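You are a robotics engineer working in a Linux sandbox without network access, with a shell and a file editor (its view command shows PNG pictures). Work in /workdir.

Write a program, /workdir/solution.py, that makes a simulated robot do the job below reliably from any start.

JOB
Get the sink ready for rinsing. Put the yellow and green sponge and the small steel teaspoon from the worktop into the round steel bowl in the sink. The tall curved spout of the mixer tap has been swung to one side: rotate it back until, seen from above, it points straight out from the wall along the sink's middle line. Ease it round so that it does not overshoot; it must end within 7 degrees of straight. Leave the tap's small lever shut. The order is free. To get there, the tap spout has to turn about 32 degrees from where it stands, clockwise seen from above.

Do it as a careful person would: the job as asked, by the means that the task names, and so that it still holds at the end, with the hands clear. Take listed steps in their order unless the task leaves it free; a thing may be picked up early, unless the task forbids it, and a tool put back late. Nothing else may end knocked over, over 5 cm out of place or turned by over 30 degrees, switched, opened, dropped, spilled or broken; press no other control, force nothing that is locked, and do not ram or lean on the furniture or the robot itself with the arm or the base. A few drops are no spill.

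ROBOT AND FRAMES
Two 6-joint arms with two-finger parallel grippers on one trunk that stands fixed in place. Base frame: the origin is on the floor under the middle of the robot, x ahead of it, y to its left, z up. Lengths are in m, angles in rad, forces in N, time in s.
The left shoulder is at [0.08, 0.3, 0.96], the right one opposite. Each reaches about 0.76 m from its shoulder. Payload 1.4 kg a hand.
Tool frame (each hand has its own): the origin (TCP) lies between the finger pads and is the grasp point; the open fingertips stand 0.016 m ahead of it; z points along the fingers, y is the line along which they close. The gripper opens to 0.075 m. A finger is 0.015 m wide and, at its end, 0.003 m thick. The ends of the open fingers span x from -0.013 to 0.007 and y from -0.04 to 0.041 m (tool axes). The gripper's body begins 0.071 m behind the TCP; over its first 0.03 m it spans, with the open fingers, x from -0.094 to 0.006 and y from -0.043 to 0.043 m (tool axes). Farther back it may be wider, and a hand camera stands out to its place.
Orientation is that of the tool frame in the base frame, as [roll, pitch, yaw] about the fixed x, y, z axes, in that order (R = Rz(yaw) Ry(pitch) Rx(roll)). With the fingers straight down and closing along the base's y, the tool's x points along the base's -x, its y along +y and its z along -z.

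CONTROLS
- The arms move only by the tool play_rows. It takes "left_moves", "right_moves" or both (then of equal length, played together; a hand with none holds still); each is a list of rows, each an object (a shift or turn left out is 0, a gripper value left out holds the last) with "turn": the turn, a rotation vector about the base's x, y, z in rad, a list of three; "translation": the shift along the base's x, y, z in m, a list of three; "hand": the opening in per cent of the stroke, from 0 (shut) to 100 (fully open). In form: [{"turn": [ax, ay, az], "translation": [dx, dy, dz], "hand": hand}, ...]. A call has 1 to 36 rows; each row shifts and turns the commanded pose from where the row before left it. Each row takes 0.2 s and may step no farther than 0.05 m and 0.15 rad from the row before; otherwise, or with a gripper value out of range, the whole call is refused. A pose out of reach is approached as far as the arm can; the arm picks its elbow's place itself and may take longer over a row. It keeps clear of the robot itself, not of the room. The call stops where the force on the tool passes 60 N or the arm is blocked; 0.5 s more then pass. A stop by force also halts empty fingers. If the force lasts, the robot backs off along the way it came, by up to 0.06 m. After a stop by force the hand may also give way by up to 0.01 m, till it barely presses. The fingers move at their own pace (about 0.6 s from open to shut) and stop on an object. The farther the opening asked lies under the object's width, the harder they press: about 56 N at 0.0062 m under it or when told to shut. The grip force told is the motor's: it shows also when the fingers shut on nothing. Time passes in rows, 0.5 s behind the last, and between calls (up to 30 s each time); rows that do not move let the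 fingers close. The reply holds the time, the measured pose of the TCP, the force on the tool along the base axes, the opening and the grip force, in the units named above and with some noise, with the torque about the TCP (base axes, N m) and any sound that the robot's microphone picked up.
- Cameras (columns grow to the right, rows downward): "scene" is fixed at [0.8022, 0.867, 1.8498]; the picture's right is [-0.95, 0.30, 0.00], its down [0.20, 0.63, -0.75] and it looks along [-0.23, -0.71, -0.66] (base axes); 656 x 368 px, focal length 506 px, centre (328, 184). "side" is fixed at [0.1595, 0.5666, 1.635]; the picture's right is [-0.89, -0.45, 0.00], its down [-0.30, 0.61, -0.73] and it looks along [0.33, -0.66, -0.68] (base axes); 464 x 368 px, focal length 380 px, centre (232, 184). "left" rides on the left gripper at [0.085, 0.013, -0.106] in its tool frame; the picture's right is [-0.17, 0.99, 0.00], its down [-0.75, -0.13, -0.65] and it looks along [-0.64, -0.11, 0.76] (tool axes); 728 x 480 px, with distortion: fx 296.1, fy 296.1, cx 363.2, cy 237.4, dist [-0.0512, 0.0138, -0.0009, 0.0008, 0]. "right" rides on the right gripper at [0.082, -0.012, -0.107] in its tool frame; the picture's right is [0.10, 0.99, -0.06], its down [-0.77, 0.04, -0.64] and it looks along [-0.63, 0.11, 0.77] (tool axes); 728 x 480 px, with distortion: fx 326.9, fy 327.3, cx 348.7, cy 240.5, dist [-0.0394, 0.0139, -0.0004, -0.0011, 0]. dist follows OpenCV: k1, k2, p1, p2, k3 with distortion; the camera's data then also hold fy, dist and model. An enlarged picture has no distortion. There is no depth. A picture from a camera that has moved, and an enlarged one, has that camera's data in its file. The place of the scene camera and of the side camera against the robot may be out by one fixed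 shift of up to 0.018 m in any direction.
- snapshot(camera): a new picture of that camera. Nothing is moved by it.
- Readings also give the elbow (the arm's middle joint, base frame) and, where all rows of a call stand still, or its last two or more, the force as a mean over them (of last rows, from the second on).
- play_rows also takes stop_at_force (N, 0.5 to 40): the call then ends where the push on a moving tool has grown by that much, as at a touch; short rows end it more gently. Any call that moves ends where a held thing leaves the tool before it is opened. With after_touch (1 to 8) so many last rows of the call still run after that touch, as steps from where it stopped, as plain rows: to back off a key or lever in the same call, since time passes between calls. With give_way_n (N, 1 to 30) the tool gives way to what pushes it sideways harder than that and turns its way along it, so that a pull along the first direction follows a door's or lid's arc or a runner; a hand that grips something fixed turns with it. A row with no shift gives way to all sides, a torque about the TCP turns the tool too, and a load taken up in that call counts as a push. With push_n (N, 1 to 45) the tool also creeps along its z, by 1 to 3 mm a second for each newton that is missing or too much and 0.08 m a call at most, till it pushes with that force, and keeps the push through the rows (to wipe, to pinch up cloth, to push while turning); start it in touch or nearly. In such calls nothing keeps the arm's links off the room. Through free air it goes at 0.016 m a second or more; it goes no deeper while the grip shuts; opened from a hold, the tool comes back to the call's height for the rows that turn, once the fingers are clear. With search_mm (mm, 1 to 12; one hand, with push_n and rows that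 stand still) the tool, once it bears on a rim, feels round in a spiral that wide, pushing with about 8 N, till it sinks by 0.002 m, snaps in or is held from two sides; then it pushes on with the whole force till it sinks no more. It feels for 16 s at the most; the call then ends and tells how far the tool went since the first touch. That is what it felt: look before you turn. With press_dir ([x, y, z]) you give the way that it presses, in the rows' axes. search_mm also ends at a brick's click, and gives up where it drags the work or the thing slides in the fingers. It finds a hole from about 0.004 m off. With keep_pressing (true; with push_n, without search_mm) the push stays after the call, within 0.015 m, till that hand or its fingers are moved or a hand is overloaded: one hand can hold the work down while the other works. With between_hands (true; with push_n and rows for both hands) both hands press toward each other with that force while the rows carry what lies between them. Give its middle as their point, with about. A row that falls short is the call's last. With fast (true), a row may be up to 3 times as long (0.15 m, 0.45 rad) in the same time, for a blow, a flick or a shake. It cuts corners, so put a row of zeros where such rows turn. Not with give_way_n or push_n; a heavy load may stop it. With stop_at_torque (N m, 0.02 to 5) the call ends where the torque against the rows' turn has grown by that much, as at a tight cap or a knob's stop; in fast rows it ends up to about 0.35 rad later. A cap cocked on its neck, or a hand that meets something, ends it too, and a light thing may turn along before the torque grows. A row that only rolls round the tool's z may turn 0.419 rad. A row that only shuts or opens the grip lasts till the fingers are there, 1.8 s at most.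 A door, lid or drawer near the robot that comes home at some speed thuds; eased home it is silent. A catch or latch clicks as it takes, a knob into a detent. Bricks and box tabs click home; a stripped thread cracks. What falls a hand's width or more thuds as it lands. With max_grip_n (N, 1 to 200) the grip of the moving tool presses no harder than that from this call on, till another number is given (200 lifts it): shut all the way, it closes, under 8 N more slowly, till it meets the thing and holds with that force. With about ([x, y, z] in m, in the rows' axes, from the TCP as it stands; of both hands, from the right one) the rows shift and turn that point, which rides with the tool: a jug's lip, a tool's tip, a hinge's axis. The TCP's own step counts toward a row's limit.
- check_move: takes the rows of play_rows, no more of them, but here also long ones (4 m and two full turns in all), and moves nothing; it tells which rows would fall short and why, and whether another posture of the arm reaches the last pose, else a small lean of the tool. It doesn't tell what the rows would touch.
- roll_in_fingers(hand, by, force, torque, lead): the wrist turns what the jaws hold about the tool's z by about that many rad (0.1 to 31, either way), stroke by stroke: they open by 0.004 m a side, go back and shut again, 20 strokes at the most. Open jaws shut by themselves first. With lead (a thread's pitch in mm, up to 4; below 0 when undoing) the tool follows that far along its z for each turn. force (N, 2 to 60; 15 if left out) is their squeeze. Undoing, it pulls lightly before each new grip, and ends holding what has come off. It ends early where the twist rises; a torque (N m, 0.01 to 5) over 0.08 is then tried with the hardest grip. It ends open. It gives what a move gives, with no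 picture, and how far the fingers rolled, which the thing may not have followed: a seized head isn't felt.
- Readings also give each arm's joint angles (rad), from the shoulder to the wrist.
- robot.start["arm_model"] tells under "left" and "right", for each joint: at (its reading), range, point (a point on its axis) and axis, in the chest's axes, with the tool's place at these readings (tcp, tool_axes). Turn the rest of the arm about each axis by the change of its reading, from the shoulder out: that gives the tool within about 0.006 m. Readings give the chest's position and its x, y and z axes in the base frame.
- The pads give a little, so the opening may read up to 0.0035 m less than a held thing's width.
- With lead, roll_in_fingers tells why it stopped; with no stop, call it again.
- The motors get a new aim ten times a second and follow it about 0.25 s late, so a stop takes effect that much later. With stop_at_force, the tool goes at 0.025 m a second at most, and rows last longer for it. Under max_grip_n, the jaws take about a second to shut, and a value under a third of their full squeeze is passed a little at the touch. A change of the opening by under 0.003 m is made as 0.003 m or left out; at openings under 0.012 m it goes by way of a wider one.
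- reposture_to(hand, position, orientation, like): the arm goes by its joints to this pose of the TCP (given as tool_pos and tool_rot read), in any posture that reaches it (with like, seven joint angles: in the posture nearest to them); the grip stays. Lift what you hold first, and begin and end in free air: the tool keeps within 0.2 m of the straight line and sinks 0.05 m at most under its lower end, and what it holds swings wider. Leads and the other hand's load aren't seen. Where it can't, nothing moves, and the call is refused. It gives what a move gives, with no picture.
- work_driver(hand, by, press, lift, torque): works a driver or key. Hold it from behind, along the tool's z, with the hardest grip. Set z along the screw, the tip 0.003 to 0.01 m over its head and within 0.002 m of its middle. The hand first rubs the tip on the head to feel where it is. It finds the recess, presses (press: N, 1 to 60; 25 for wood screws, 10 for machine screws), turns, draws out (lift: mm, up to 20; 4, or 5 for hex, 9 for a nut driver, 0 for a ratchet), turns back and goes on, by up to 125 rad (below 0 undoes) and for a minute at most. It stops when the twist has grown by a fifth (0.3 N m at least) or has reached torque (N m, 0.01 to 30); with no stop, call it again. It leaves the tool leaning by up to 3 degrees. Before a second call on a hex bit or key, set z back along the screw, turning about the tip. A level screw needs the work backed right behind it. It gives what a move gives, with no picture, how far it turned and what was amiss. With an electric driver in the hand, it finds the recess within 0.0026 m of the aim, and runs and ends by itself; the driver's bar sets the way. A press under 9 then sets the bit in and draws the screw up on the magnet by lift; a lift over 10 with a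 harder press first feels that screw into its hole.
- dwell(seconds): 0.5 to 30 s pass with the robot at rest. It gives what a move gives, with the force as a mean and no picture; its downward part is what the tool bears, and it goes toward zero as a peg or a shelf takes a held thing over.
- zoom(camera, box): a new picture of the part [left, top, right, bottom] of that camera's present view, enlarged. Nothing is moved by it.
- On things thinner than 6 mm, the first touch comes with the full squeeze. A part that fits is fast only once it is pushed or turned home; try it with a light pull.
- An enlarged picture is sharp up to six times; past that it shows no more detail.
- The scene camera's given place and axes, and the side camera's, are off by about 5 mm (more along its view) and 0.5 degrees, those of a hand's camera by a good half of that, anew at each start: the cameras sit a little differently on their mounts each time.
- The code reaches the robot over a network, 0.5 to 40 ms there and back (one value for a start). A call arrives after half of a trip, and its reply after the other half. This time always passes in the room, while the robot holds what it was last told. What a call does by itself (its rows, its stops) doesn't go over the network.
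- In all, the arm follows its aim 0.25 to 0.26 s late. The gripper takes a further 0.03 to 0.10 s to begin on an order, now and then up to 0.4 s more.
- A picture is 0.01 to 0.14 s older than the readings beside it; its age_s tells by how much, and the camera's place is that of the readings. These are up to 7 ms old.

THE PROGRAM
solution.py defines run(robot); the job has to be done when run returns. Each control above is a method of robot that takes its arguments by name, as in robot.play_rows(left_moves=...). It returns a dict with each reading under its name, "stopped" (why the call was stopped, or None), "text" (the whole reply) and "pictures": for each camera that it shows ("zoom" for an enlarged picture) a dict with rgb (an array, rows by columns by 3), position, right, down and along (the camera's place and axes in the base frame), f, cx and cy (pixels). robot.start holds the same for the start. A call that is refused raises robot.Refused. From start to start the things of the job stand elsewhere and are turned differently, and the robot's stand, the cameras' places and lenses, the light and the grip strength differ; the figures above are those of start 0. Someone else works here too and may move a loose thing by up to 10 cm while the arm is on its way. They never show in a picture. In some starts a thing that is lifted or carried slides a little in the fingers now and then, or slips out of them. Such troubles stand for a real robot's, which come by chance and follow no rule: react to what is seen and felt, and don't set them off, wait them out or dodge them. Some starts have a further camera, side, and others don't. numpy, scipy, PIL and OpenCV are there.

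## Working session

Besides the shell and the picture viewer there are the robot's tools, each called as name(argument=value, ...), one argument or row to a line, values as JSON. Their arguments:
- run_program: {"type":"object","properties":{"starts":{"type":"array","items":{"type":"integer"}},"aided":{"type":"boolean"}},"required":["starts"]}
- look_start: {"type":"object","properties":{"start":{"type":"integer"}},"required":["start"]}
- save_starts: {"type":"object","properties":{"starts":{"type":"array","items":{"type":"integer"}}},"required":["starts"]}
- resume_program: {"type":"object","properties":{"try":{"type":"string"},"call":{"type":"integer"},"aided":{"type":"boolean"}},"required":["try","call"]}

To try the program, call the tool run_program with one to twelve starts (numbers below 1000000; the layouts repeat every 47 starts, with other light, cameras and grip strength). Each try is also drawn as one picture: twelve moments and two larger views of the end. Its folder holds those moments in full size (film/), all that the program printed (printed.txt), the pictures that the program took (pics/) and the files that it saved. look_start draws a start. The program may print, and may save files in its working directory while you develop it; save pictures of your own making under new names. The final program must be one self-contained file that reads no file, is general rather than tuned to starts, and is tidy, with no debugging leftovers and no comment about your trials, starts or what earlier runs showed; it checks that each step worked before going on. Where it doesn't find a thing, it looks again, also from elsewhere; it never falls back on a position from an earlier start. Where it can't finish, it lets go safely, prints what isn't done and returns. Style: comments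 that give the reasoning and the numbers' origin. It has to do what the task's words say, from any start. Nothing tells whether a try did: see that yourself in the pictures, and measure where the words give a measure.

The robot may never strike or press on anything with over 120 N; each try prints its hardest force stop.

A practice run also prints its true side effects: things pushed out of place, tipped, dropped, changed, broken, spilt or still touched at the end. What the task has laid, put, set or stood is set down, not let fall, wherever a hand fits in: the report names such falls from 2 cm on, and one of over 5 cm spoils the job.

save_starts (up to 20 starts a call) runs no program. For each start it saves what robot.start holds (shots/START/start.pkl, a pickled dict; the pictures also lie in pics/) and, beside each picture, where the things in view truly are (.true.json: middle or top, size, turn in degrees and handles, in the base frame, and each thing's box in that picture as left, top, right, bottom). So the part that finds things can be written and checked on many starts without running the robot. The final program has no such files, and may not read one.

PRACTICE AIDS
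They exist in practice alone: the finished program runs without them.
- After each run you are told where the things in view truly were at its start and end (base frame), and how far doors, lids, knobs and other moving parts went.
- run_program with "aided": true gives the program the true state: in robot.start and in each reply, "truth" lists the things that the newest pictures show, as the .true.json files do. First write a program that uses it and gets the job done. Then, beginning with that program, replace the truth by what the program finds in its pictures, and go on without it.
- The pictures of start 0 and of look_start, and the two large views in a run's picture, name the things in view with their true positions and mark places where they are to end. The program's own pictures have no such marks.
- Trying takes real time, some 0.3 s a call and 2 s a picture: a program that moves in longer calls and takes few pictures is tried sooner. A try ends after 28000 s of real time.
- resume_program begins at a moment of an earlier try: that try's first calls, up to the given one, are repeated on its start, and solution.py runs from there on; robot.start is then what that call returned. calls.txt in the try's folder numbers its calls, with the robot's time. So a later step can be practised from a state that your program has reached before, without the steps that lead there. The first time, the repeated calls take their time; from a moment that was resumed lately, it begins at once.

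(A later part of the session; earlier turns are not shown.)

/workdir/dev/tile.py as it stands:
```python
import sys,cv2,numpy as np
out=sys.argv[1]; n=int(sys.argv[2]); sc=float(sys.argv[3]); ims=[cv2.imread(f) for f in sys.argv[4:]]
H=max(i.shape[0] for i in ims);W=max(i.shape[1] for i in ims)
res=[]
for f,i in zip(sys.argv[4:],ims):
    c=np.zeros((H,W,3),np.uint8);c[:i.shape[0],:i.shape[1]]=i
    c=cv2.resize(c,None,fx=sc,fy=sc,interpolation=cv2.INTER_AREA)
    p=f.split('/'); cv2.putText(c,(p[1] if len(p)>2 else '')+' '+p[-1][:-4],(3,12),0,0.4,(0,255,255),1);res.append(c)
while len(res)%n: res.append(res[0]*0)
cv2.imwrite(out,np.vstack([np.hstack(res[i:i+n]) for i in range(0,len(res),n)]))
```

```bash
cd /workdir; mkdir -p src; cat > dev/kin.py <<'E'
import numpy as np
from scipy.spatial.transform import Rotation
BASE={'left':np.array([0.06,0.3,0.96]),'right':np.array([0.06,-0.3,0.96])}
SH,UP,FO,BEND,L4,TX,TZ=0.02,0.264,0.2522,0.2402,0.074,0.044,0.1663
LO=np.array([-2.5,-1.536,0.24,-1.536,-1.536,-2.059]);HI=np.array([2.5,2.059,3.054,1.536,1.536,2.059])
def frames(hand,q):
    """q: yaw, shoulder, elbow, pitch, swing, roll"""
    q=np.asarray(q,float)
    a,s,e,w,psi,ro=np.moveaxis(q[...,None],-2,0)
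    z=np.array([0,0,1.]);rad=np.concatenate([np.cos(a),np.sin(a),0*a],-1);tan=np.cross(z,rad)
    d=lambda t:np.sin(t)*rad+np.cos(t)*z
    sh=BASE[hand]+SH*rad;el=sh+UP*d(s);wr=el+FO*d(s+e-BEND);l4=d(s+e+w);w5=wr+L4*l4
    x0=d(s+e+w+np.pi/2)
    tz=np.cos(psi)*l4+np.sin(psi)*tan;y0=np.cross(tz,x0)
    tx=np.cos(ro)*x0+np.sin(ro)*y0
    R=np.stack([tx,np.cross(tz,tx),tz],-1)
    return dict(p=w5+TZ*tz+TX*tx,R=R,sh=sh,el=el,wr=wr,w5=w5,x0=x0,l4=l4,fo=d(s+e),tan=tan)
def fk(hand,q):
    f=frames(hand,q);return f['p'],f['R']
def ik(hand,p,R):
    p=np.asarray(p,float);tx,tz=R[...,0],R[...,2]
    w5=p-TZ*tz-TX*tx-BASE[hand]
    a=np.arctan2(w5[...,1],w5[...,0]);c,s=np.cos(a),np.sin(a)
    zr=c*tz[...,0]+s*tz[...,1];zt=-s*tz[...,0]+c*tz[...,1]
    psi=np.arcsin(np.clip(zt,-1,1));phi=np.arctan2(zr,tz[...,2])%(2*np.pi)
    r=np.hypot(w5[...,0],w5[...,1])-SH-L4*np.sin(phi);h=w5[...,2]-L4*np.cos(phi)
    ce=(r*r+h*h-UP**2-FO**2)/(2*UP*FO)
    e=np.arccos(np.clip(ce,-1,1));sho=np.arctan2(r,h)-np.arctan2(FO*np.sin(e),UP+FO*np.cos(e))
    e=e+BEND-np.maximum(ce-1,0)*5
    x0=np.stack([np.cos(phi)*c,np.cos(phi)*s,-np.sin(phi)],-1)
    ro=np.arctan2((np.cross(tz,x0)*tx).sum(-1),(x0*tx).sum(-1))
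    return np.stack([a,sho,e,phi-sho-e,psi,ro],-1)
def rot(r): return Rotation.from_euler('xyz',r).as_matrix()
def rv(R): return Rotation.from_matrix(R).as_rotvec()
def RV(v): return Rotation.from_rotvec(v).as_matrix()
DOWN=np.diag([-1.,1,-1])
def tool(yaw,tilt,roll=0): return RV([0,0,yaw])@RV([0,-tilt,0])@DOWN@RV([0,0,roll])
if __name__=='__main__':
    import pickle
    d=pickle.load(open('/workdir/shots/0/start.pkl','rb'))
    for h in BASE:
        q=ik(h,d[h+'_tool_pos'],rot(d[h+'_tool_rot']));print(q,d[h+'_joint angles'],fk(h,q))
E
python3 dev/kin.py
cat > solution.py <<'E'
import numpy as np, pickle, sys
sys.path.insert(0,'/workdir/dev')
from kin import *
np.set_printoptions(precision=4,suppress=True,linewidth=200)
def run(robot):
    S={'r':robot.start}
    cmd={h:(np.array(robot.start[h+'_tool_pos']),rot(robot.start[h+'_tool_rot'])) for h in BASE}
    def meas(h): return np.array(S['r'][h+'_tool_pos']),rot(S['r'][h+'_tool_rot'])
    def show(h,t):
        p,R=meas(h);print(t,h,'err',(p-cmd[h][0])*1000,np.degrees(rv(R@cmd[h][1].T)),'dq',ik(h,p,R)-ik(h,*cmd[h]),'F',S['r'][h+'_force'],S['r']['stopped'],[k for k in S['r'] if 'reach' in k])
    def goq(h,q):
        q0=ik(h,*cmd[h]);n=int(np.abs(q-q0).max()/0.06)+1
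        rows=[]
        for t in np.linspace(0,1,n+1)[1:]:
            p,R=fk(h,q0+t*(q-q0));rows.append({'translation':(p-cmd[h][0]).tolist(),'turn':rv(R@cmd[h][1].T).tolist()});cmd[h]=(p,R)
        for i in range(0,len(rows),36): S['r']=robot.play_rows(**{h+'_moves':rows[i:i+36]})
        show(h,'go')
    T={t['name']:t for t in robot.start['truth']}
    hz=T['teaspoon']['foot_top_z'][0]
    for h in BASE:
        p,R=cmd[h];q=ik(h,p,R)
        goq(h,ik(h,[p[0],p[1],max(p[2],1.0)],tool(q[0],0.4 if p[0]>0.4 else 0.1)))
        goq(h,np.array([0,-0.8,2.2,1.1,0,0]))
    for i in range(3):
        S['r']=robot.play_rows(right_moves=[{}]*2);show('right','still')
    for y in range(4):
        for x in range(4): robot.zoom(camera='scene',box=[x*164,y*92,x*164+164,y*92+92])
    log=[]
    c=np.array(T['sponge']['centre']);c[2]=hz
    for h in ('right','left'):
        v=c-BASE[h];a=np.arctan2(v[1],v[0])
        for dz,tilt,roll,dy in [(0.14,0.6,0,0),(0.08,0.6,0,0),(0.08,0.3,0,0),(0.08,0.3,0.8,0),(0.08,0.3,1.6,0),(0.08,0.3,0,0),(0.08,0.3,-1.2,0),(0.07,0.1,0,0),(0.14,0.6,0,0)]:
            q=ik(h,c+[0,0,dz],tool(a,tilt,roll))
            if (q<LO+.02).any() or (q>HI-.02).any(): print('skip',q);continue
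            goq(h,q)
            S['r']=robot.play_rows(**{h+'_moves':[{}]*2});show(h,'still')
            r=robot.snapshot(camera=h);log.append((h,S['r'],r))
        goq(h,np.array([0,-0.8,2.2,1.1,0,0]))
    print(list(log[0][2]))
    pickle.dump(log,open('log.pkl','wb'))
E
```

```text
[-4.93791739e-03  9.19446621e-01  9.73531903e-01  1.24861196e+00
  5.92649632e-04  3.65473684e-03] [0.005, 0.918, 0.0, 0.976, 1.248, 1.571, -0.005] (array([0.4973, 0.2981, 0.8591]), array([[-9.99963083e-01,  8.59254634e-03,  5.09240403e-06],
       [ 8.59254785e-03,  9.99962908e-01,  5.92631676e-04],
       [ 6.95210762e-17,  5.92653555e-04, -9.99999824e-01]]))
[-0.63157937  0.09781719  2.15719085  0.88197947 -0.00974666 -0.62801976] [-0.632, 0.098, 0.0, 2.157, 0.883, 1.581, -0.627] (array([ 0.2367, -0.4633,  0.8742]), array([[-0.99999155,  0.00357126, -0.00203793],
       [ 0.00359264,  0.99993752, -0.0105852 ],
       [ 0.002     , -0.01059243, -0.9999419 ]]))
```

run_program(
  starts=[18],
  aided=true,
)

```text
start 18: the program ran to its end; ended at 69 s after 55 calls; force stops 0; side effects: none; picture: runs/004_start18/film.png
truly, at the start (base frame, m): sponge middle [0.424, -0.13, 0.919]; steel mixing bowl middle [0.693, 0.243, 0.796], turned 78.0 degrees; teaspoon middle [0.572, -0.1, 0.91], turned 97.0 degrees; tap spout middle [0.823, 0.168, 1.175], turned to 32.0 degrees (shut 0.0, open 60.0); dish brush middle [0.364, -0.403, 0.924], turned -114.0 degrees; kettle switch middle [0.581, -0.49, 0.941], turned to 0.0 degrees (shut 0.0, open 14.0); kettle base plug middle [0.518, -0.696, 1.073], turned 175.0 degrees; kettle base cord middle [0.57, -0.635, 0.935]; top drawer middle [0.531, -0.403, 0.772], slid to 0.0 (shut 0.0, open 0.475); kettle middle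 [0.68, -0.475, 1.017], turned -95.0 degrees
truly, at the end (base frame, m): sponge middle [0.424, -0.13, 0.919]; steel mixing bowl middle [0.693, 0.243, 0.796], turned 78.0 degrees; teaspoon middle [0.572, -0.1, 0.91], turned 97.0 degrees; tap spout middle [0.823, 0.168, 1.175], turned to 32.0 degrees (shut 0.0, open 60.0); dish brush middle [0.364, -0.403, 0.924], turned -114.0 degrees; top drawer middle [0.531, -0.403, 0.772], slid to 0.0 (shut 0.0, open 0.475); kettle switch middle [0.581, -0.49, 0.941], turned to 0.0 degrees (shut 0.0, open 14.0)
truly, parts that move: tap spout turns from 0 (shut) to 60 (open) degrees: 32 at the start, 32 to 32 on the way, 32 at the end; kettle switch turns from 0 (shut) to 14 (open) degrees: 0 at the start, 0 to 0 on the way, 0 at the end; top drawer slides from 0 (shut) to 475 (open) mm: 0 at the start, 0 to 0 on the way, 0 at the end; spray bottle trigger turns from 0 (shut) to 20 (open) degrees: -0 at the start, -0 to -0 on the way, -0 at the end; kettle lid turns from 0 (shut) to 82 (open) degrees: -0 at the start, -0 to -0 on the way, -0 at the end; washing-up liquid pump slides from 0 (shut) to 13 (open) mm: -0 at the start, -0 to -0 on the way, -0 at the end
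0.0061  0.0134 -0.01    0.0056 -0.0054 -0.0037] F [3.5, 1.5, 1.0] None []
go right err [-0.6  0.8 -2.4] [-0.3216  0.5026  0.3584] dq [ 0.0031  0.0091 -0.0049  0.006  -0.0016 -0.0038] F [1.3, 2.0, 0.6] None []
still right err [-0.7  0.8 -2.3] [-0.3216  0.5026  0.3584] dq [ 0.0032  0.0087 -0.0048  0.0063 -0.0016 -0.0037] F [3.7, 1.8, 1.6] None []
go right err [-0.9 -0.5  1.4] [ 0.4452 -0.237  -0.6683] dq [-0.0023 -0.0112  0.0109 -0.0068  0.0022  0.0105] F [-7.2, -4.2, -5.1] None []
still right err [-0.6 -0.1  1.7] [ 0.4452 -0.237  -0.6683] dq [-0.0017 -0.0092  0.007  -0.0048  0.0021  0.0111] F [-4.7, -2.3, -2.0] None []
go right err [ 1.7  0.8 -2.3] [-0.0612  0.5728 -0.3682] dq [-0.0019  0.017  -0.0158  0.008   0.0028  0.0055] F [6.8, 4.2, 3.3] None []
still right err [ 1.6  0.8 -2.5] [-0.0612  0.5728 -0.3682] dq [-0.0018  0.0167 -0.0145  0.0071  0.0028  0.0057] F [5.3, 2.3, 0.6] None []
go right err [-0.8  1.4  1.7] [-0.1167 -0.4988  0.5206] dq [ 0.0065 -0.008   0.0056 -0.0046 -0.0053 -0.0031] F [-0.9, -0.4, 0.0] None []
still right err [-0.8  1.5  1.7] [-0.1162 -0.4989  0.6352] dq [ 0.0069 -0.0078  0.0053 -0.0045 -0.0051 -0.0048] F [-4.2, -1.4, -1.0] None []
go right err [ 0.4  0.9 -2.8] [-0.2681  0.5071  0.0191] dq [ 0.002   0.0104 -0.0046  0.0042 -0.0014  0.0011] F [-0.2, 0.5, 0.6] None []
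still right err [ 0.2  1.1 -2.7] [-0.3111  0.487  -0.0131] dq [ 0.0033  0.0101 -0.0046  0.0045 -0.0031  0.0022] F [3.4, 2.0, 1.3] None []
go right err [ 2.7219 -0.2     2.8573] [-0.2554 -0.3676  0.0132] dq [ 0.0046  0.0085 -0.0109 -0.004  -0.0062  0.0008] F [0.9, -0.4, 0.9] None []
skip [-0.8683  0.9671 -0.6769  2.2514 -0.     -0.    ]
go left err [0.7 1.8 4. ] [-0.4933 -0.3927  0.029 ] dq [ 0.0034 -0.0235  0.0313 -0.0188 -0.0019  0.0022] F [-8.3, 10.2, -4.5] None []
still left err [0.6 1.6 4.3] [-0.4933 -0.3927  0.029 ] dq [ 0.003  -0.0218  0.0269 -0.0161 -0.0017  0.0019] F [-4.9, 5.6, -2.2] None []
skip [-0.8683  1.0942 -2.3384  4.0857 -0.      0.    ]
skip [-0.9263  1.0908 -1.8099  3.5611  0.0171  0.7446]
skip [-0.9539  1.081  -0.547   2.3086  0.0252  1.5183]
skip [-0.8683  1.0942 -2.3384  4.0857 -0.      0.    ]
skip [-0.791   1.0866 -1.2279  2.9837 -0.0228 -1.1261]
skip [-0.8683  1.1434 -4.1336  6.0318 -0.      0.    ]
skip [-0.8683  0.9671 -0.6769  2.2514 -0.     -0.    ]
go left err [ 0.6219 -1.2     1.2573] [ 0.0716 -0.2529 -0.5521] dq [-0.0073  0.     -0.0034 -0.0011 -0.0004  0.0026] F [0.7, -2.9, 0.4] None []
['stopped', 'text', 'taken', 'truth', 'pictures']
```

```bash
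cd /workdir; head -8 runs/004_start18/printed.txt | cut -c1-150; ls runs/004_start18/pics/*.png | xargs -n1 basename | tr '\n' ' '; python3 dev/tile.py dev/t.png 3 0.8 $(ls runs/004_start18/pics/*_right.png | tail -n +2 | head -8) $(ls runs/004_start18/pics/*_left.png | tail -1)
```

```text
go left err [ 0.7 -0.2 -1.2] [-0.3191  0.1139 -0.3423] dq [ 0.0021  0.0035  0.0015 -0.003  -0.0063  0.0075] F [3.7, -0.5, 2.2] None []
go left err [-1.1781  0.2     1.1573] [-0.027   0.3778 -0.1115] dq [ 0.0038  0.0041 -0.0088  0.0114 -0.0038  0.0043] F [1.4, 0.4, 2.5] None []
go right err [ 0.3  0.  -0.6] [0.2703 0.7237 0.705 ] dq [ 0.0051  0.0115 -0.0077  0.0088 -0.0042 -0.0076] F [1.8, -0.4, -0.1] None []
go right err [ 0.1219 -0.1     1.9573] [-0.0737  0.263   0.1514] dq [-0.0006  0.0082 -0.0121  0.0085  0.0009 -0.0034] F [-0.8, -2.7, 2.5] None []
still right err [0.0219 0.     1.9573] [-0.0737  0.263   0.1514] dq [ 0.0003  0.0079 -0.0121  0.0088  0.0003 -0.0026] F [0.6, -1.0, 2.1] None []
still right err [0.0219 0.     1.9573] [-0.0737  0.263   0.1514] dq [ 0.0003  0.0079 -0.0121  0.0088  0.0003 -0.0026] F [1.1, -1.6, 1.7] None []
still right err [0.0219 0.     1.9573] [-0.0737  0.263   0.1514] dq [ 0.0003  0.0079 -0.0121  0.0088  0.0003 -0.0026] F [0.0, -0.6, 1.7] None []
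go right err [-2.9 -2.3 -0.4] [ 0.034   0.3315 -0.2472] dq [-0.0032 -0.0096  0.0105  0.0041  0.0018  0.0026] F [-4.0, -2.9, -3.3] None []
000_left.png 000_right.png 000_scene.png 000_side.png 010_zoom.png 011_zoom.png 012_zoom.png 013_zoom.png 014_zoom.png 015_zoom.png 016_zoom.png 017_zoom.png 018_zoom.png 019_zoom.png 020_zoom.png 021_zoom.png 022_zoom.png 023_zoom.png 024_zoom.png 025_zoom.png 028_right.png 032_right.png 035_right.png 039_right.png 042_right.png 046_right.png 050_right.png 054_right.png 057_right.png 063_left.png 
```

View /workdir/dev/t.png

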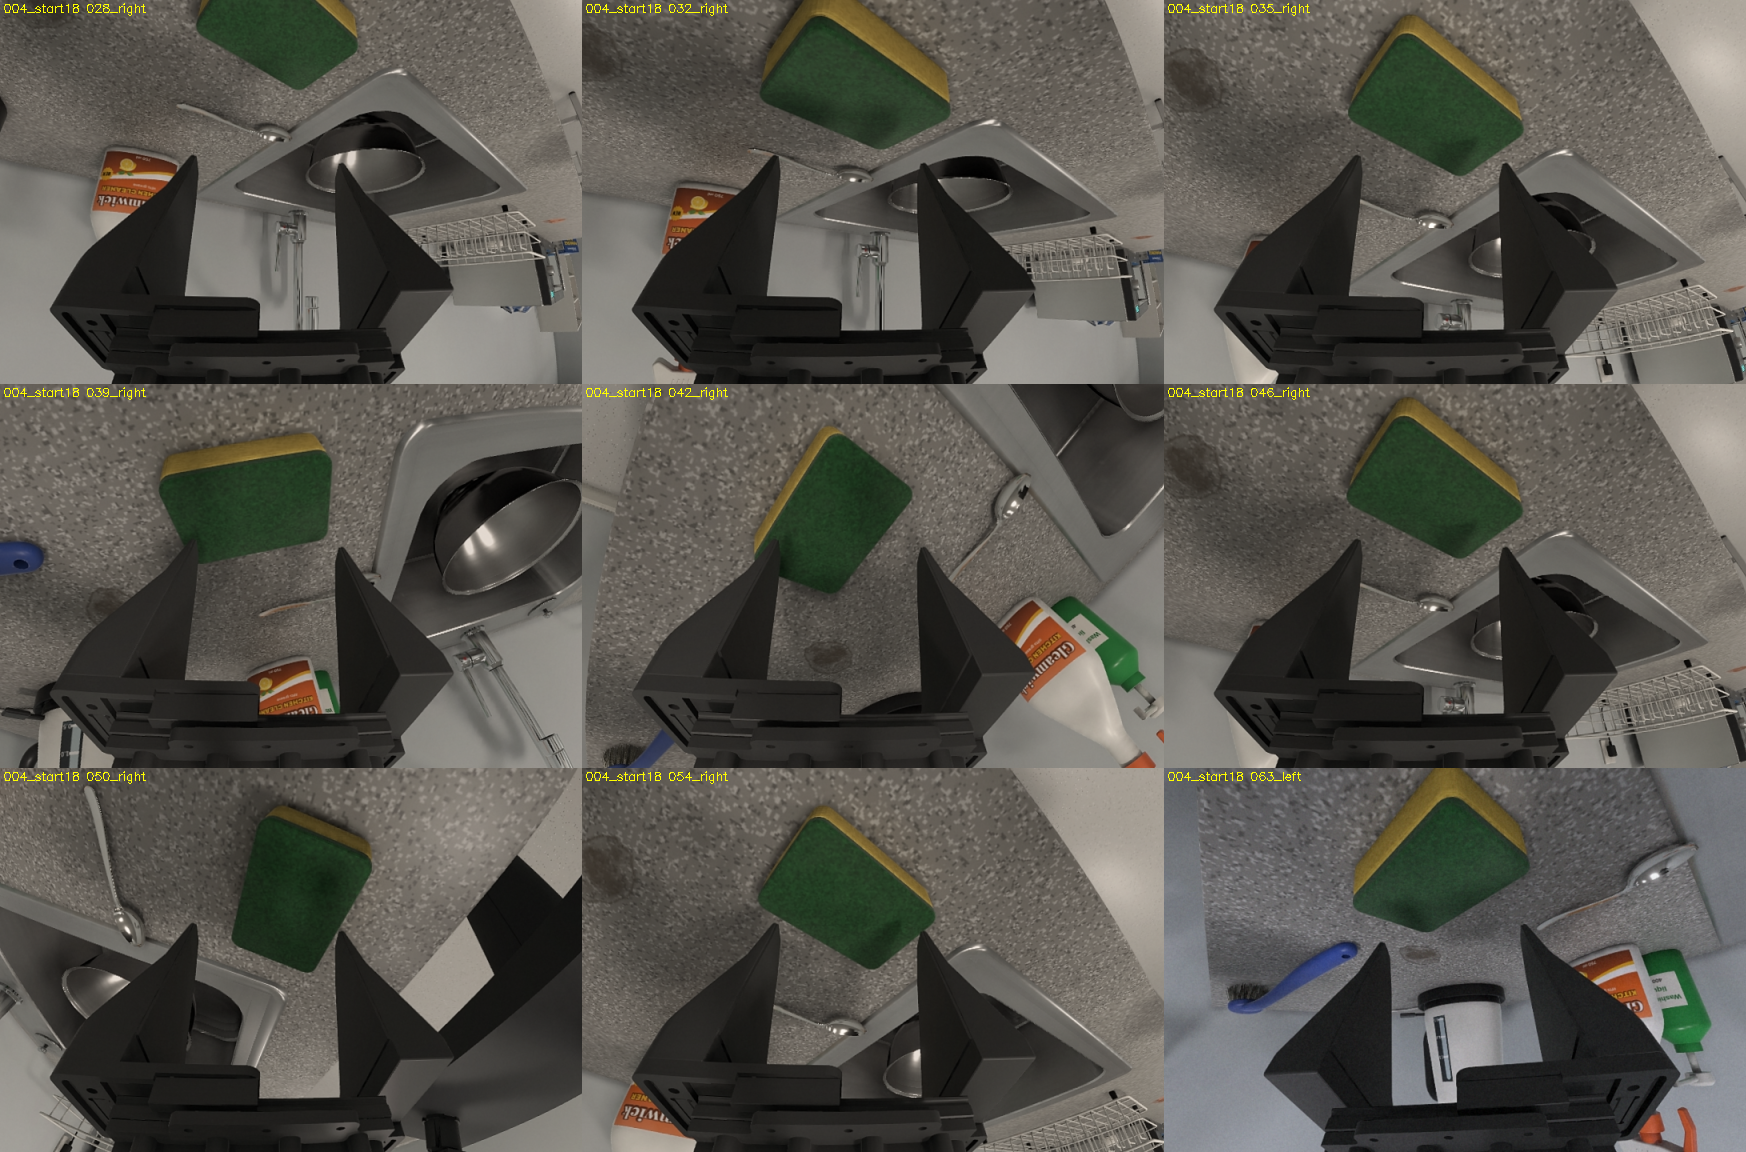

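View /workdir/runs/004_start18/film.png

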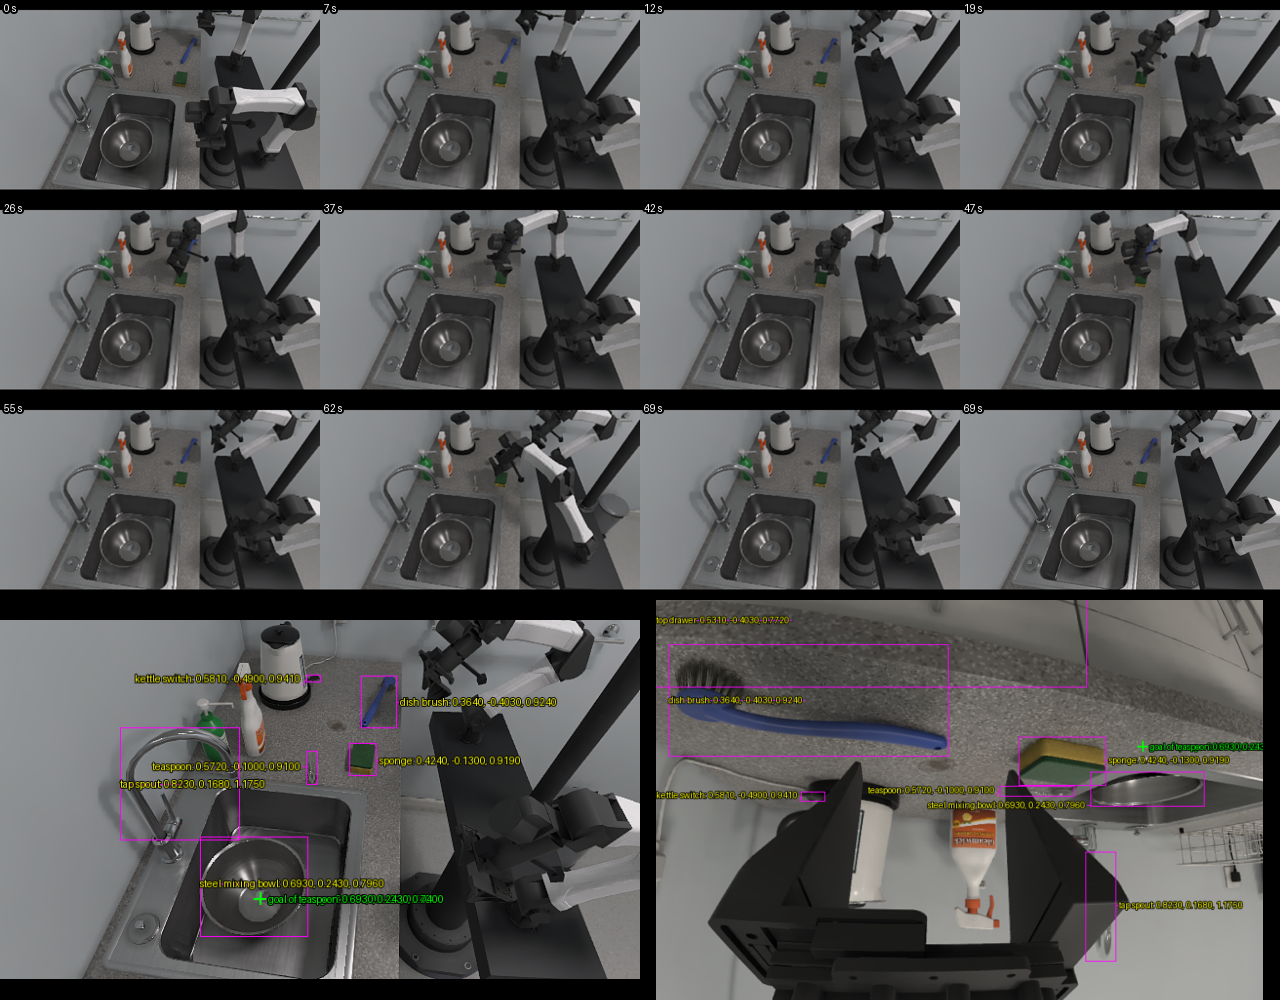

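```bash
cd /workdir; cat > dev/collect.py <<'E'
import numpy as np, pickle, sys
sys.path.insert(0,'/workdir/dev')
from kin import *
def run(robot):
    S={'r':robot.start}
    cmd={h:(np.array(robot.start[h+'_tool_pos']),rot(robot.start[h+'_tool_rot'])) for h in BASE}
    def play(h,poses):
        rows=[]
        for p,R in poses:
            rows.append({'translation':(p-cmd[h][0]).tolist(),'turn':rv(R@cmd[h][1].T).tolist()});cmd[h]=(p,R)
        rows+=[{},{}]
        for i in range(0,len(rows),36):
            S['r']=robot.play_rows(**{h+'_moves':rows[i:i+36]})
            if S['r']['stopped'] or 'reach' in S['r']['text']: print('STOP',h,S['r']['stopped'],[(k,v) for k,v in S['r'].items() if 'reach' in k])
    def goq(h,q):
        q0=ik(h,*cmd[h]);n=int(np.abs(q-q0).max()/0.06)+1
        play(h,[fk(h,q0+t*(q-q0)) for t in np.linspace(0,1,n+1)[1:]])
    def line(h,p,R):
        p0,R0=cmd[h];v=rv(R@R0.T);n=int(max(np.linalg.norm(p-p0)/0.02,np.linalg.norm(v)/0.1))+1
        play(h,[(p0+t*(p-p0),RV(v*t)@R0) for t in np.linspace(0,1,n+1)[1:]])
    T={t['name']:t for t in robot.start['truth']}
    hz=T['teaspoon']['foot_top_z'][0]
    PARK=np.array([0,-0.8,2.2,1.1,0,0])
    for h in BASE:
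        p,R=cmd[h]
        if p[2]<1.0: line(h,np.array([p[0],p[1],1.02]),RV([0,-0.5 if p[0]>0.35 else -0.1,0])@R)
        goq(h,PARK)
    log={'truth':T,'zoom':[],'hand':[],'side':[]}
    log['scene']=robot.snapshot(camera='scene')['pictures']['scene']
    for y in range(6):
        for x in range(6): log['zoom'].append(robot.zoom(camera='scene',box=[x*109,y*61,x*109+111,y*61+63])['pictures']['zoom'])
    for h in ('right','left'):
      for name,back in (('sponge',0.0),('teaspoon',0.09)):
        c=np.array(T[name]['centre']);c[2]=hz
        v=c-BASE[h];a=np.arctan2(v[1],v[0]);r=min(np.hypot(*v[:2])-back,0.55)
        c[:2]=BASE[h][:2]+r*np.array([np.cos(a),np.sin(a)])
        for dz,tilt,roll in [(0.12,0.65,0),(0.08,0.4,1.2),(0.08,0.4,-1.2),(0.12,0.65,0)][:4 if name=='teaspoon' else 3]:
            q=ik(h,c+[0,0,dz],tool(a,tilt,roll))
            if (q<LO+.02).any() or (q>HI-.02).any(): continue
            goq(h,q)
            log['hand'].append((h,S['r'],robot.snapshot(camera=h)['pictures'][h]))
      goq(h,PARK)
    pickle.dump(log,open('log.pkl','wb'))
E
cp dev/collect.py solution.py; df -h /workdir | tail -1; free -g | head -2
```

```text
/dev/vda        252G  1.6G   80G   2% /
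               total        used        free      shared  buff/cache   available
Mem:               3           0           3           0           0           3
```

run_program(
  starts=[0,4,7,8],
  aided=true,
)

```text
start 0: the program ran to its end; ended at 107 s after 75 calls; force stops 0; side effects: none; picture: runs/005_start0/film.png
truly, at the start (base frame, m): sponge middle [0.422, -0.247, 0.903]; steel mixing bowl middle [0.617, 0.104, 0.782], turned -43.0 degrees; teaspoon middle [0.457, -0.398, 0.894], turned -9.0 degrees; tap spout middle [0.766, 0.098, 1.152], turned to 32.0 degrees (shut 0.0, open 60.0); dish brush middle [0.395, -0.631, 0.906], turned -71.0 degrees; top drawer middle [0.516, -0.475, 0.759], slid to 0.0 (shut 0.0, open 0.463); plug middle [0.835, 0.317, 0.902], turned -97.0 degrees; kettle switch middle [0.57, -0.556, 0.924], turned to 0.0 degrees (shut 0.0, open 14.0); dish rack middle [0.611, 0.616, 0.948], turned -6.0 degrees; second drawer middle [0.516, -0.475, 0.619], slid to 0.0 (shut 0.0, open 0.463); kettle base cord middle [0.567, -0.698, 0.918]; tap lever middle [0.83, 0.078, 0.957], turned to 0.0 degrees (shut 0.0, open 40.0); kettle base middle [0.666, -0.506, 0.898], turned -92.0 degrees; kettle middle [0.664, -0.536, 0.998], turned -92.0 degrees; kettle base plug middle [0.52, -0.76, 1.052], turned 178.0 degrees
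truly, at the end (base frame, m): sponge middle [0.422, -0.247, 0.903]; steel mixing bowl middle [0.617, 0.104, 0.782], turned -43.0 degrees; teaspoon middle [0.383, -0.397, 0.894], turned -9.0 degrees; tap spout middle [0.766, 0.098, 1.152], turned to 32.0 degrees (shut 0.0, open 60.0); dish brush middle [0.395, -0.631, 0.906], turned -71.0 degrees; top drawer middle [0.516, -0.475, 0.759], slid to 0.0 (shut 0.0, open 0.463); kettle switch middle [0.57, -0.556, 0.924], turned to 0.0 degrees (shut 0.0, open 14.0)
truly, parts that move: tap spout turns from 0 (shut) to 60 (open) degrees: 32 at the start, 32 to 32 on the way, 32 at the end; top drawer slides from 0 (shut) to 463 (open) mm: 0 at the start, 0 to 0 on the way, 0 at the end; kettle switch turns from 0 (shut) to 14 (open) degrees: 0 at the start, 0 to 0 on the way, 0 at the end; second drawer slides from 0 (shut) to 463 (open) mm: 0 at the start, 0 to 0 on the way, 0 at the end; tap lever turns from 0 (shut) to 40 (open) degrees: 0 at the start, 0 to 0 on the way, 0 at the end; kettle lid turns from 0 (shut) to 82 (open) degrees: -0 at the start, -0 to -0 on the way, -0 at the end; spray bottle trigger turns from 0 (shut) to 20 (open) degrees: -0 at the start, -0 to -0 on the way, -0 at the end; washing-up liquid pump slides from 0 (shut) to 13 (open) mm: -0 at the start, -0 to -0 on the way, -0 at the end

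start 4: the program ran to its end; ended at 111 s after 75 calls; force stops 0; side effects: none; picture: runs/005_start4/film.png
truly, at the start (base frame, m): sponge middle [0.537, -0.089, 0.905]; steel mixing bowl middle [0.673, 0.204, 0.784], turned 93.0 degrees; teaspoon middle [0.638, -0.226, 0.896], turned 32.0 degrees; tap spout middle [0.844, 0.204, 1.154], turned to 32.0 degrees (shut 0.0, open 60.0); dish brush middle [0.5, -0.504, 0.907], turned -77.0 degrees; top drawer middle [0.668, -0.395, 0.761], slid to 0.0 (shut 0.0, open 0.462)
truly, at the end (base frame, m): sponge middle [0.537, -0.089, 0.905]; steel mixing bowl middle [0.673, 0.204, 0.784], turned 93.0 degrees; teaspoon middle [0.638, -0.226, 0.896], turned 32.0 degrees; tap spout middle [0.844, 0.204, 1.154], turned to 32.0 degrees (shut 0.0, open 60.0); dish brush middle [0.5, -0.504, 0.907], turned -77.0 degrees
truly, parts that move: tap spout turns from 0 (shut) to 60 (open) degrees: 32 at the start, 32 to 32 on the way, 32 at the end; top drawer slides from 0 (shut) to 462 (open) mm: 0 at the start, 0 to 0 on the way, 0 at the end; spray bottle trigger turns from 0 (shut) to 20 (open) degrees: -0 at the start, -0 to -0 on the way, -0 at the end; washing-up liquid pump slides from 0 (shut) to 13 (open) mm: -0 at the start, -0 to -0 on the way, -0 at the end; kettle lid turns from 0 (shut) to 82 (open) degrees: -0 at the start, -0 to -0 on the way, -0 at the end; kettle switch turns from 0 (shut) to 14 (open) degrees: 0 at the start, 0 to 0 on the way, 0 at the end; second drawer slides from 0 (shut) to 462 (open) mm: 0 at the start, 0 to 0 on the way, 0 at the end

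start 7: the program ran to its end; ended at 77 s after 64 calls; force stops 0; side effects: none; picture: runs/005_start7/film.png
truly, at the start (base frame, m): sponge middle [0.393, 0.055, 0.958]; steel mixing bowl middle [0.747, 0.333, 0.831], turned 156.0 degrees; teaspoon middle [0.575, -0.154, 0.949], turned -151.0 degrees; tap spout middle [0.865, 0.263, 1.221], turned to 32.0 degrees (shut 0.0, open 60.0); dish brush middle [0.395, -0.476, 0.961], turned -79.0 degrees; kettle base plug middle [0.531, -0.616, 1.116], turned 173.0 degrees; kettle base cord middle [0.586, -0.556, 0.974]; kettle switch middle [0.601, -0.407, 0.98], turned to 0.0 degrees (shut 0.0, open 14.0); top drawer middle [0.551, -0.317, 0.807], slid to 0.0 (shut 0.0, open 0.488)
truly, at the end (base frame, m): sponge middle [0.393, 0.055, 0.958]; steel mixing bowl middle [0.747, 0.333, 0.831], turned 156.0 degrees; teaspoon middle [0.575, -0.154, 0.949], turned -151.0 degrees; tap spout middle [0.865, 0.263, 1.221], turned to 32.0 degrees (shut 0.0, open 60.0); dish brush middle [0.395, -0.476, 0.961], turned -79.0 degrees; top drawer middle [0.551, -0.317, 0.807], slid to 0.0 (shut 0.0, open 0.488); kettle switch middle [0.601, -0.407, 0.98], turned to 0.0 degrees (shut 0.0, open 14.0); kettle base cord middle [0.586, -0.556, 0.974]; kettle base plug middle [0.531, -0.616, 1.116], turned 173.0 degrees
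truly, parts that move: tap spout turns from 0 (shut) to 60 (open) degrees: 32 at the start, 32 to 32 on the way, 32 at the end; kettle switch turns from 0 (shut) to 14 (open) degrees: 0 at the start, 0 to 0 on the way, 0 at the end; top drawer slides from 0 (shut) to 488 (open) mm: 0 at the start, 0 to 0 on the way, 0 at the end; spray bottle trigger turns from 0 (shut) to 20 (open) degrees: -0 at the start, -0 to -0 on the way, -0 at the end; washing-up liquid pump slides from 0 (shut) to 13 (open) mm: -0 at the start, -0 to -0 on the way, -0 at the end; kettle lid turns from 0 (shut) to 82 (open) degrees: -0 at the start, -0 to -0 on the way, -0 at the end; second drawer slides from 0 (shut) to 488 (open) mm: 0 at the start, 0 to 0 on the way, 0 at the end

start 8: the program ran to its end; ended at 60 s after 59 calls; force stops 0; side effects: none; picture: runs/005_start8/film.png
truly, at the start (base frame, m): sponge middle [0.6, 0.074, 0.937]; steel mixing bowl middle [0.544, 0.593, 0.811], turned -58.0 degrees; teaspoon middle [0.678, 0.23, 0.927], turned -6.0 degrees; tap spout middle [0.638, 0.704, 1.198], turned to 32.0 degrees (shut 0.0, open 60.0)
truly, at the end (base frame, m): sponge middle [0.6, 0.074, 0.937]; steel mixing bowl middle [0.544, 0.593, 0.811], turned -58.0 degrees; teaspoon middle [0.678, 0.23, 0.927], turned -6.0 degrees; tap spout middle [0.638, 0.704, 1.198], turned to 32.0 degrees (shut 0.0, open 60.0)
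truly, parts that move: tap spout turns from 0 (shut) to 60 (open) degrees: 32 at the start, 32 to 32 on the way, 32 at the end; top drawer slides from 0 (shut) to 485 (open) mm: 0 at the start, 0 to 0 on the way, 0 at the end; kettle switch turns from 0 (shut) to 14 (open) degrees: 0 at the start, 0 to 0 on the way, 0 at the end; spray bottle trigger turns from 0 (shut) to 20 (open) degrees: -0 at the start, -0 to -0 on the way, -0 at the end; kettle lid turns from 0 (shut) to 82 (open) degrees: -0 at the start, -0 to -0 on the way, -0 at the end; washing-up liquid pump slides from 0 (shut) to 13 (open) mm: -0 at the start, -0 to -0 on the way, -0 at the end
```

```bash
cd /workdir; cat > dev/reg0.py <<'E'
import pickle,cv2,numpy as np,sys
from kin import *
from scipy.optimize import least_squares
np.set_printoptions(precision=2,suppress=True,linewidth=200)
def camR(p): 
    u,_,v=np.linalg.svd(np.array([p['right'],p['down'],p['along']]));return u@v
def proj(p,X):
    c=(X-p['position'])@camR(p).T;z=np.maximum(c[...,2],1e-3);x=c[...,0]/z;y=c[...,1]/z
    if 'dist' in p:
        k1,k2,p1,p2,k3=p['dist'];r=np.minimum(x*x+y*y,9);g=1+k1*r+k2*r*r
        x,y=x*g+2*p1*x*y+p2*(r+2*x*x),y*g+p1*(r+2*y*y)+2*p2*x*y
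    return np.stack([p['f']*x+p['cx']-.5,p.get('fy',p['f'])*y+p['cy']-.5],-1)
def mosaic(log,k=6):
    s=log['scene'];H,W=s['rgb'].shape[:2];im=np.zeros((H*k,W*k,3),np.uint8)
    for z in log['zoom']:
        a=s['f']*k/z['f'];M=np.array([[a,0,s['cx']*k-.5-a*(z['cx']-.5)],[0,a,s['cy']*k-.5-a*(z['cy']-.5)]])
        cv2.warpAffine(z['rgb'],M,(W*k,H*k),im,cv2.INTER_CUBIC,cv2.BORDER_TRANSPARENT)
    return dict(s,rgb=im,f=s['f']*k,cx=s['cx']*k,cy=s['cy']*k)
def ortho(p,X):
    uv=proj(p,X).astype(np.float32);return cv2.remap(p['rgb'],uv[...,0],uv[...,1],cv2.INTER_LINEAR),uv
def hp(im):
    g=np.log(im.astype(np.float32).mean(2)+5);return np.clip(cv2.GaussianBlur(g,(0,0),1)-cv2.GaussianBlur(g,(0,0),5),-.15,.15)
if __name__=='__main__':
  for f in sys.argv[1:]:
    log=pickle.load(open(f+'/log.pkl','rb'));m=mosaic(log);hz=log['truth']['teaspoon']['foot_top_z'][0]
    cv2.imwrite(f+'/mosaic.png',m['rgb'][:,:,::-1]);print(f)
    for h,r,p in log['hand']:
        c=np.array(r[h+'_tool_pos']);res=.0006;g=np.arange(-300,300)*res
        X=np.stack(np.broadcast_arrays(c[0]+g[None],c[1]+g[:,None],hz),-1)
        A,_=ortho(m,X);a=hp(A);p1=dict(p)
        for it,S in enumerate((50,8)):
            B,uv=ortho(p1,X);b=hp(B);P=[];U=[]
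            for y in range(80,520,30):
                for x in range(80,520,30):
                    t=b[y-24:y+24,x-24:x+24]
                    if B[y-24:y+24,x-24:x+24].max(2).min()==0: continue
                    n=cv2.matchTemplate(a[y-24-S:y+24+S,x-24-S:x+24+S],t,cv2.TM_CCOEFF_NORMED);_,v,_,l=cv2.minMaxLoc(n)
                    if v>.45: P.append(X[y+l[1]-S,x+l[0]-S]);U.append(uv[y,x])
            P=np.array(P);U=np.array(U)
            def cam(x):
                R=camR(p)@RV(x[3:]).T;return dict(p,position=c+x[:3]+RV(x[3:])@(p['position']-c),right=R[0],down=R[1],along=R[2])
            o=least_squares(lambda x:(proj(cam(x),P)-U).ravel(),np.zeros(6),loss='soft_l1');o=least_squares(lambda x:(proj(cam(x),P)-U).ravel(),o.x,loss='cauchy');p1=cam(o.x)
        e=np.linalg.norm(o.fun.reshape(-1,2),axis=1);R=rot(r[h+'_tool_rot'])
        q=ik(h,c,R)
        print(h[0],q,len(P),(e<2).sum(),'%.2f'%np.median(e),'dp',o.x[:3]*1000,'rot tool',np.degrees(R.T@o.x[3:]))
E
python3 dev/reg0.py runs/005_start{0,4,7,8}
```

```text
runs/005_start0
r [ 0.14 -0.07  1.88  0.69  0.01  0.  ] 63 60 0.32 dp [  8.94 -29.98   2.76] rot tool [-1.02  1.91 -2.16]
r [0.02 0.06 1.86 0.81 0.05 1.07] 68 65 0.74 dp [ 10.25 -25.96   3.68] rot tool [ 0.73  1.69 -2.36]
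r [ 0.27  0.07  1.86  0.82 -0.05 -1.08] 88 85 0.72 dp [ 13.42 -31.73   0.89] rot tool [-2.15 -0.94 -1.86]
r [-0.24 -0.23  2.01  0.72 -0.   -0.  ] 59 49 0.09 dp [  9.48 -26.89   2.33] rot tool [-0.89  1.75 -2.35]
r [-0.39 -0.11  2.03  0.81  0.06  1.06] 82 81 0.36 dp [ 11.48 -24.34   3.32] rot tool [ 0.48  1.35 -2.2 ]
r [-0.09 -0.1   2.03  0.82 -0.06 -1.05] 89 82 0.69 dp [ 12.53 -31.35   2.61] rot tool [-2.43 -0.31 -1.9 ]
r [-0.24 -0.24  2.02  0.72 -0.   -0.01] 54 44 0.10 dp [  9.53 -26.16   2.52] rot tool [-0.88  1.83 -2.36]
l [-0.98  0.72  0.8   0.96 -0.   -0.  ] 81 76 0.25 dp [ 17.6  -10.49 -10.41] rot tool [-0.39  3.91 -1.47]
l [-1.07  0.93  0.56  1.25  0.03  1.12] 106 96 0.70 dp [20.06 -7.39 -7.67] rot tool [ 3.37  2.07 -1.39]
l [-0.91  0.94  0.55  1.25 -0.03 -1.12] 98 91 0.12 dp [ 15.49 -12.9   -6.03] rot tool [-4.09  1.79 -1.52]
l [-1.05  0.75  0.79  0.97  0.   -0.  ] 39 14 3.00 dp [  8.97   0.29 -17.19] rot tool [-3.08 -6.57 -3.57]
l [-1.13  0.93  0.56  1.24  0.03  1.12] 84 77 0.35 dp [20.41 -6.41 -7.98] rot tool [ 3.04  2.24 -1.54]
l [-0.98  0.95  0.56  1.25 -0.03 -1.12] 98 97 0.05 dp [ 16.38 -12.28  -6.43] rot tool [-4.13  1.8  -1.55]
l [-1.05  0.76  0.78  0.97  0.   -0.  ] 29 24 0.94 dp [ 17.2   -7.   -12.06] rot tool [-0.44  2.23 -1.99]
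runs/005_start4
r [0.42 0.56 1.07 0.86 0.   0.  ] 37 26 0.66 dp [10.14 15.31 12.2 ] rot tool [ 0.79 -3.21  3.19]
r [0.33 0.72 0.92 1.09 0.03 1.11] 62 47 0.66 dp [15.77  9.59  8.49] rot tool [-2.15 -2.44  3.21]
r [ 0.5   0.73  0.92  1.09 -0.03 -1.11] 94 66 0.33 dp [ 4.88 15.57  6.99] rot tool [ 3.41 -0.86  3.72]
r [ 0.13  0.45  1.26  0.8  -0.   -0.  ] 81 78 0.39 dp [12.67 14.16 12.65] rot tool [ 0.47 -3.72  3.5 ]
r [0.04 0.57 1.17 1.   0.03 1.11] 138 138 0.18 dp [15.35  4.85 10.95] rot tool [-3.07 -2.23  3.48]
r [ 0.22  0.58  1.16  1.   -0.03 -1.11] 133 133 0.14 dp [ 7.41 14.52  8.02] rot tool [ 3.47 -1.13  4.  ]
r [ 0.13  0.45  1.26  0.79 -0.   -0.01] 67 61 0.41 dp [12.56 14.04 12.94] rot tool [ 0.39 -3.57  3.39]
l [-0.68  0.73  0.79  0.98 -0.   -0.  ] 57 49 0.25 dp [15.04  7.94 -3.45] rot tool [-1.94  1.33 -1.1 ]
l [-0.76  0.94  0.54  1.26  0.03  1.12] 70 66 0.11 dp [15.3   8.05 -4.3 ] rot tool [ 0.45  2.21 -1.38]
l [-0.61  0.95  0.53  1.27 -0.02 -1.11] 75 56 0.07 dp [14.26  6.91 -7.03] rot tool [-1.33 -1.37 -1.21]
l [-0.74  0.75  0.78  0.97 -0.   -0.  ] 66 60 0.27 dp [15.33  7.62 -5.69] rot tool [-1.94  1.29 -1.2 ]
l [-0.82  0.94  0.52  1.27  0.02  1.12] 77 72 0.09 dp [15.43  8.42 -4.94] rot tool [ 0.42  2.09 -1.51]
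l [-0.66  0.96  0.52  1.27 -0.03 -1.11] 87 80 0.04 dp [14.28  6.88 -7.51] rot tool [-1.4  -1.56 -1.11]
l [-0.73  0.75  0.78  0.97 -0.    0.  ] 63 58 0.11 dp [15.17  7.9  -5.62] rot tool [-1.94  1.25 -1.29]
runs/005_start7
r [ 0.81  0.47  1.01  1.02 -0.    0.  ] 11 5 2.67 dp [-11.77  16.14 -29.3 ] rot tool [ 8.79 -4.16 -2.55]
r [0.73 0.58 0.95 1.21 0.03 1.11] 71 66 0.15 dp [13.25 13.57 -7.71] rot tool [3.34 0.63 1.55]
r [ 0.91  0.6   0.94  1.21 -0.04 -1.11] 41 36 0.41 dp [ 9.29 11.16 -9.46] rot tool [-2.38  1.99  1.79]
r [ 0.28  0.29  1.27  0.95 -0.   -0.  ] 96 95 0.12 dp [ 6.17 22.88 -7.03] rot tool [0.68 3.23 1.57]
r [0.18 0.39 1.24 1.1  0.04 1.1 ] 129 129 0.15 dp [ 8.23 19.53 -6.54] rot tool [2.87 0.51 1.77]
r [ 0.38  0.39  1.24  1.11 -0.04 -1.1 ] 112 111 0.07 dp [ 4.22 19.88 -7.12] rot tool [-2.6   1.87  2.02]
r [ 0.28  0.29  1.27  0.95 -0.   -0.01] 96 95 0.18 dp [ 6.14 22.84 -7.48] rot tool [0.73 3.27 1.62]
l [-0.64  0.13  1.45  0.92  0.01 -0.01] 14 9 0.96 dp [-20.32  17.85 -17.44] rot tool [-7.3  -5.48  1.64]
l [-0.74  0.25  1.43  1.07  0.04  1.09] 18 4 3.36 dp [11.73 79.89 30.68] rot tool [ -4.9  -10.81 -10.8 ]
l [-0.52  0.26  1.42  1.07 -0.04 -1.1 ] 19 8 2.51 dp [-11.55  -6.66 -10.78] rot tool [-13.71  -7.68   4.82]
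runs/005_start8
r [ 0.61  0.93  0.27  1.28 -0.    0.  ] 30 29 0.10 dp [ 3.51 -1.64  5.16] rot tool [-0.92  0.19 -0.91]
r [ 0.71  0.87  0.43  1.2  -0.    0.  ] 54 50 0.11 dp [ 1.22 -0.4   3.12] rot tool [-0.74  0.37 -1.06]
r [ 0.71  0.87  0.43  1.2  -0.    0.  ] 54 50 0.11 dp [ 1.13 -0.39  3.06] rot tool [-0.72  0.34 -1.03]
l [-0.4   0.86  0.41  1.21  0.01 -0.  ] 67 52 0.31 dp [ 8.67 -1.48  5.15] rot tool [-0.5  -3.15 -1.57]
l [-0.11  0.69  0.77  1.05  0.   -0.  ] 114 113 0.13 dp [-1.59 -2.58  8.68] rot tool [-0.04 -3.41 -1.02]
l [-0.2   0.86  0.55  1.32  0.03  1.12] 140 140 0.01 dp [7.82 0.08 6.39] rot tool [-2.95 -1.33 -1.7 ]
l [-0.03  0.89  0.5   1.35 -0.03 -1.12] 128 121 0.04 dp [ 5.52 -0.32  3.63] rot tool [ 2.68 -1.46 -1.23]
l [-0.11  0.69  0.77  1.05 -0.   -0.  ] 115 114 0.06 dp [-1.49 -0.52  8.58] rot tool [-0.17 -3.37 -1.23]
```

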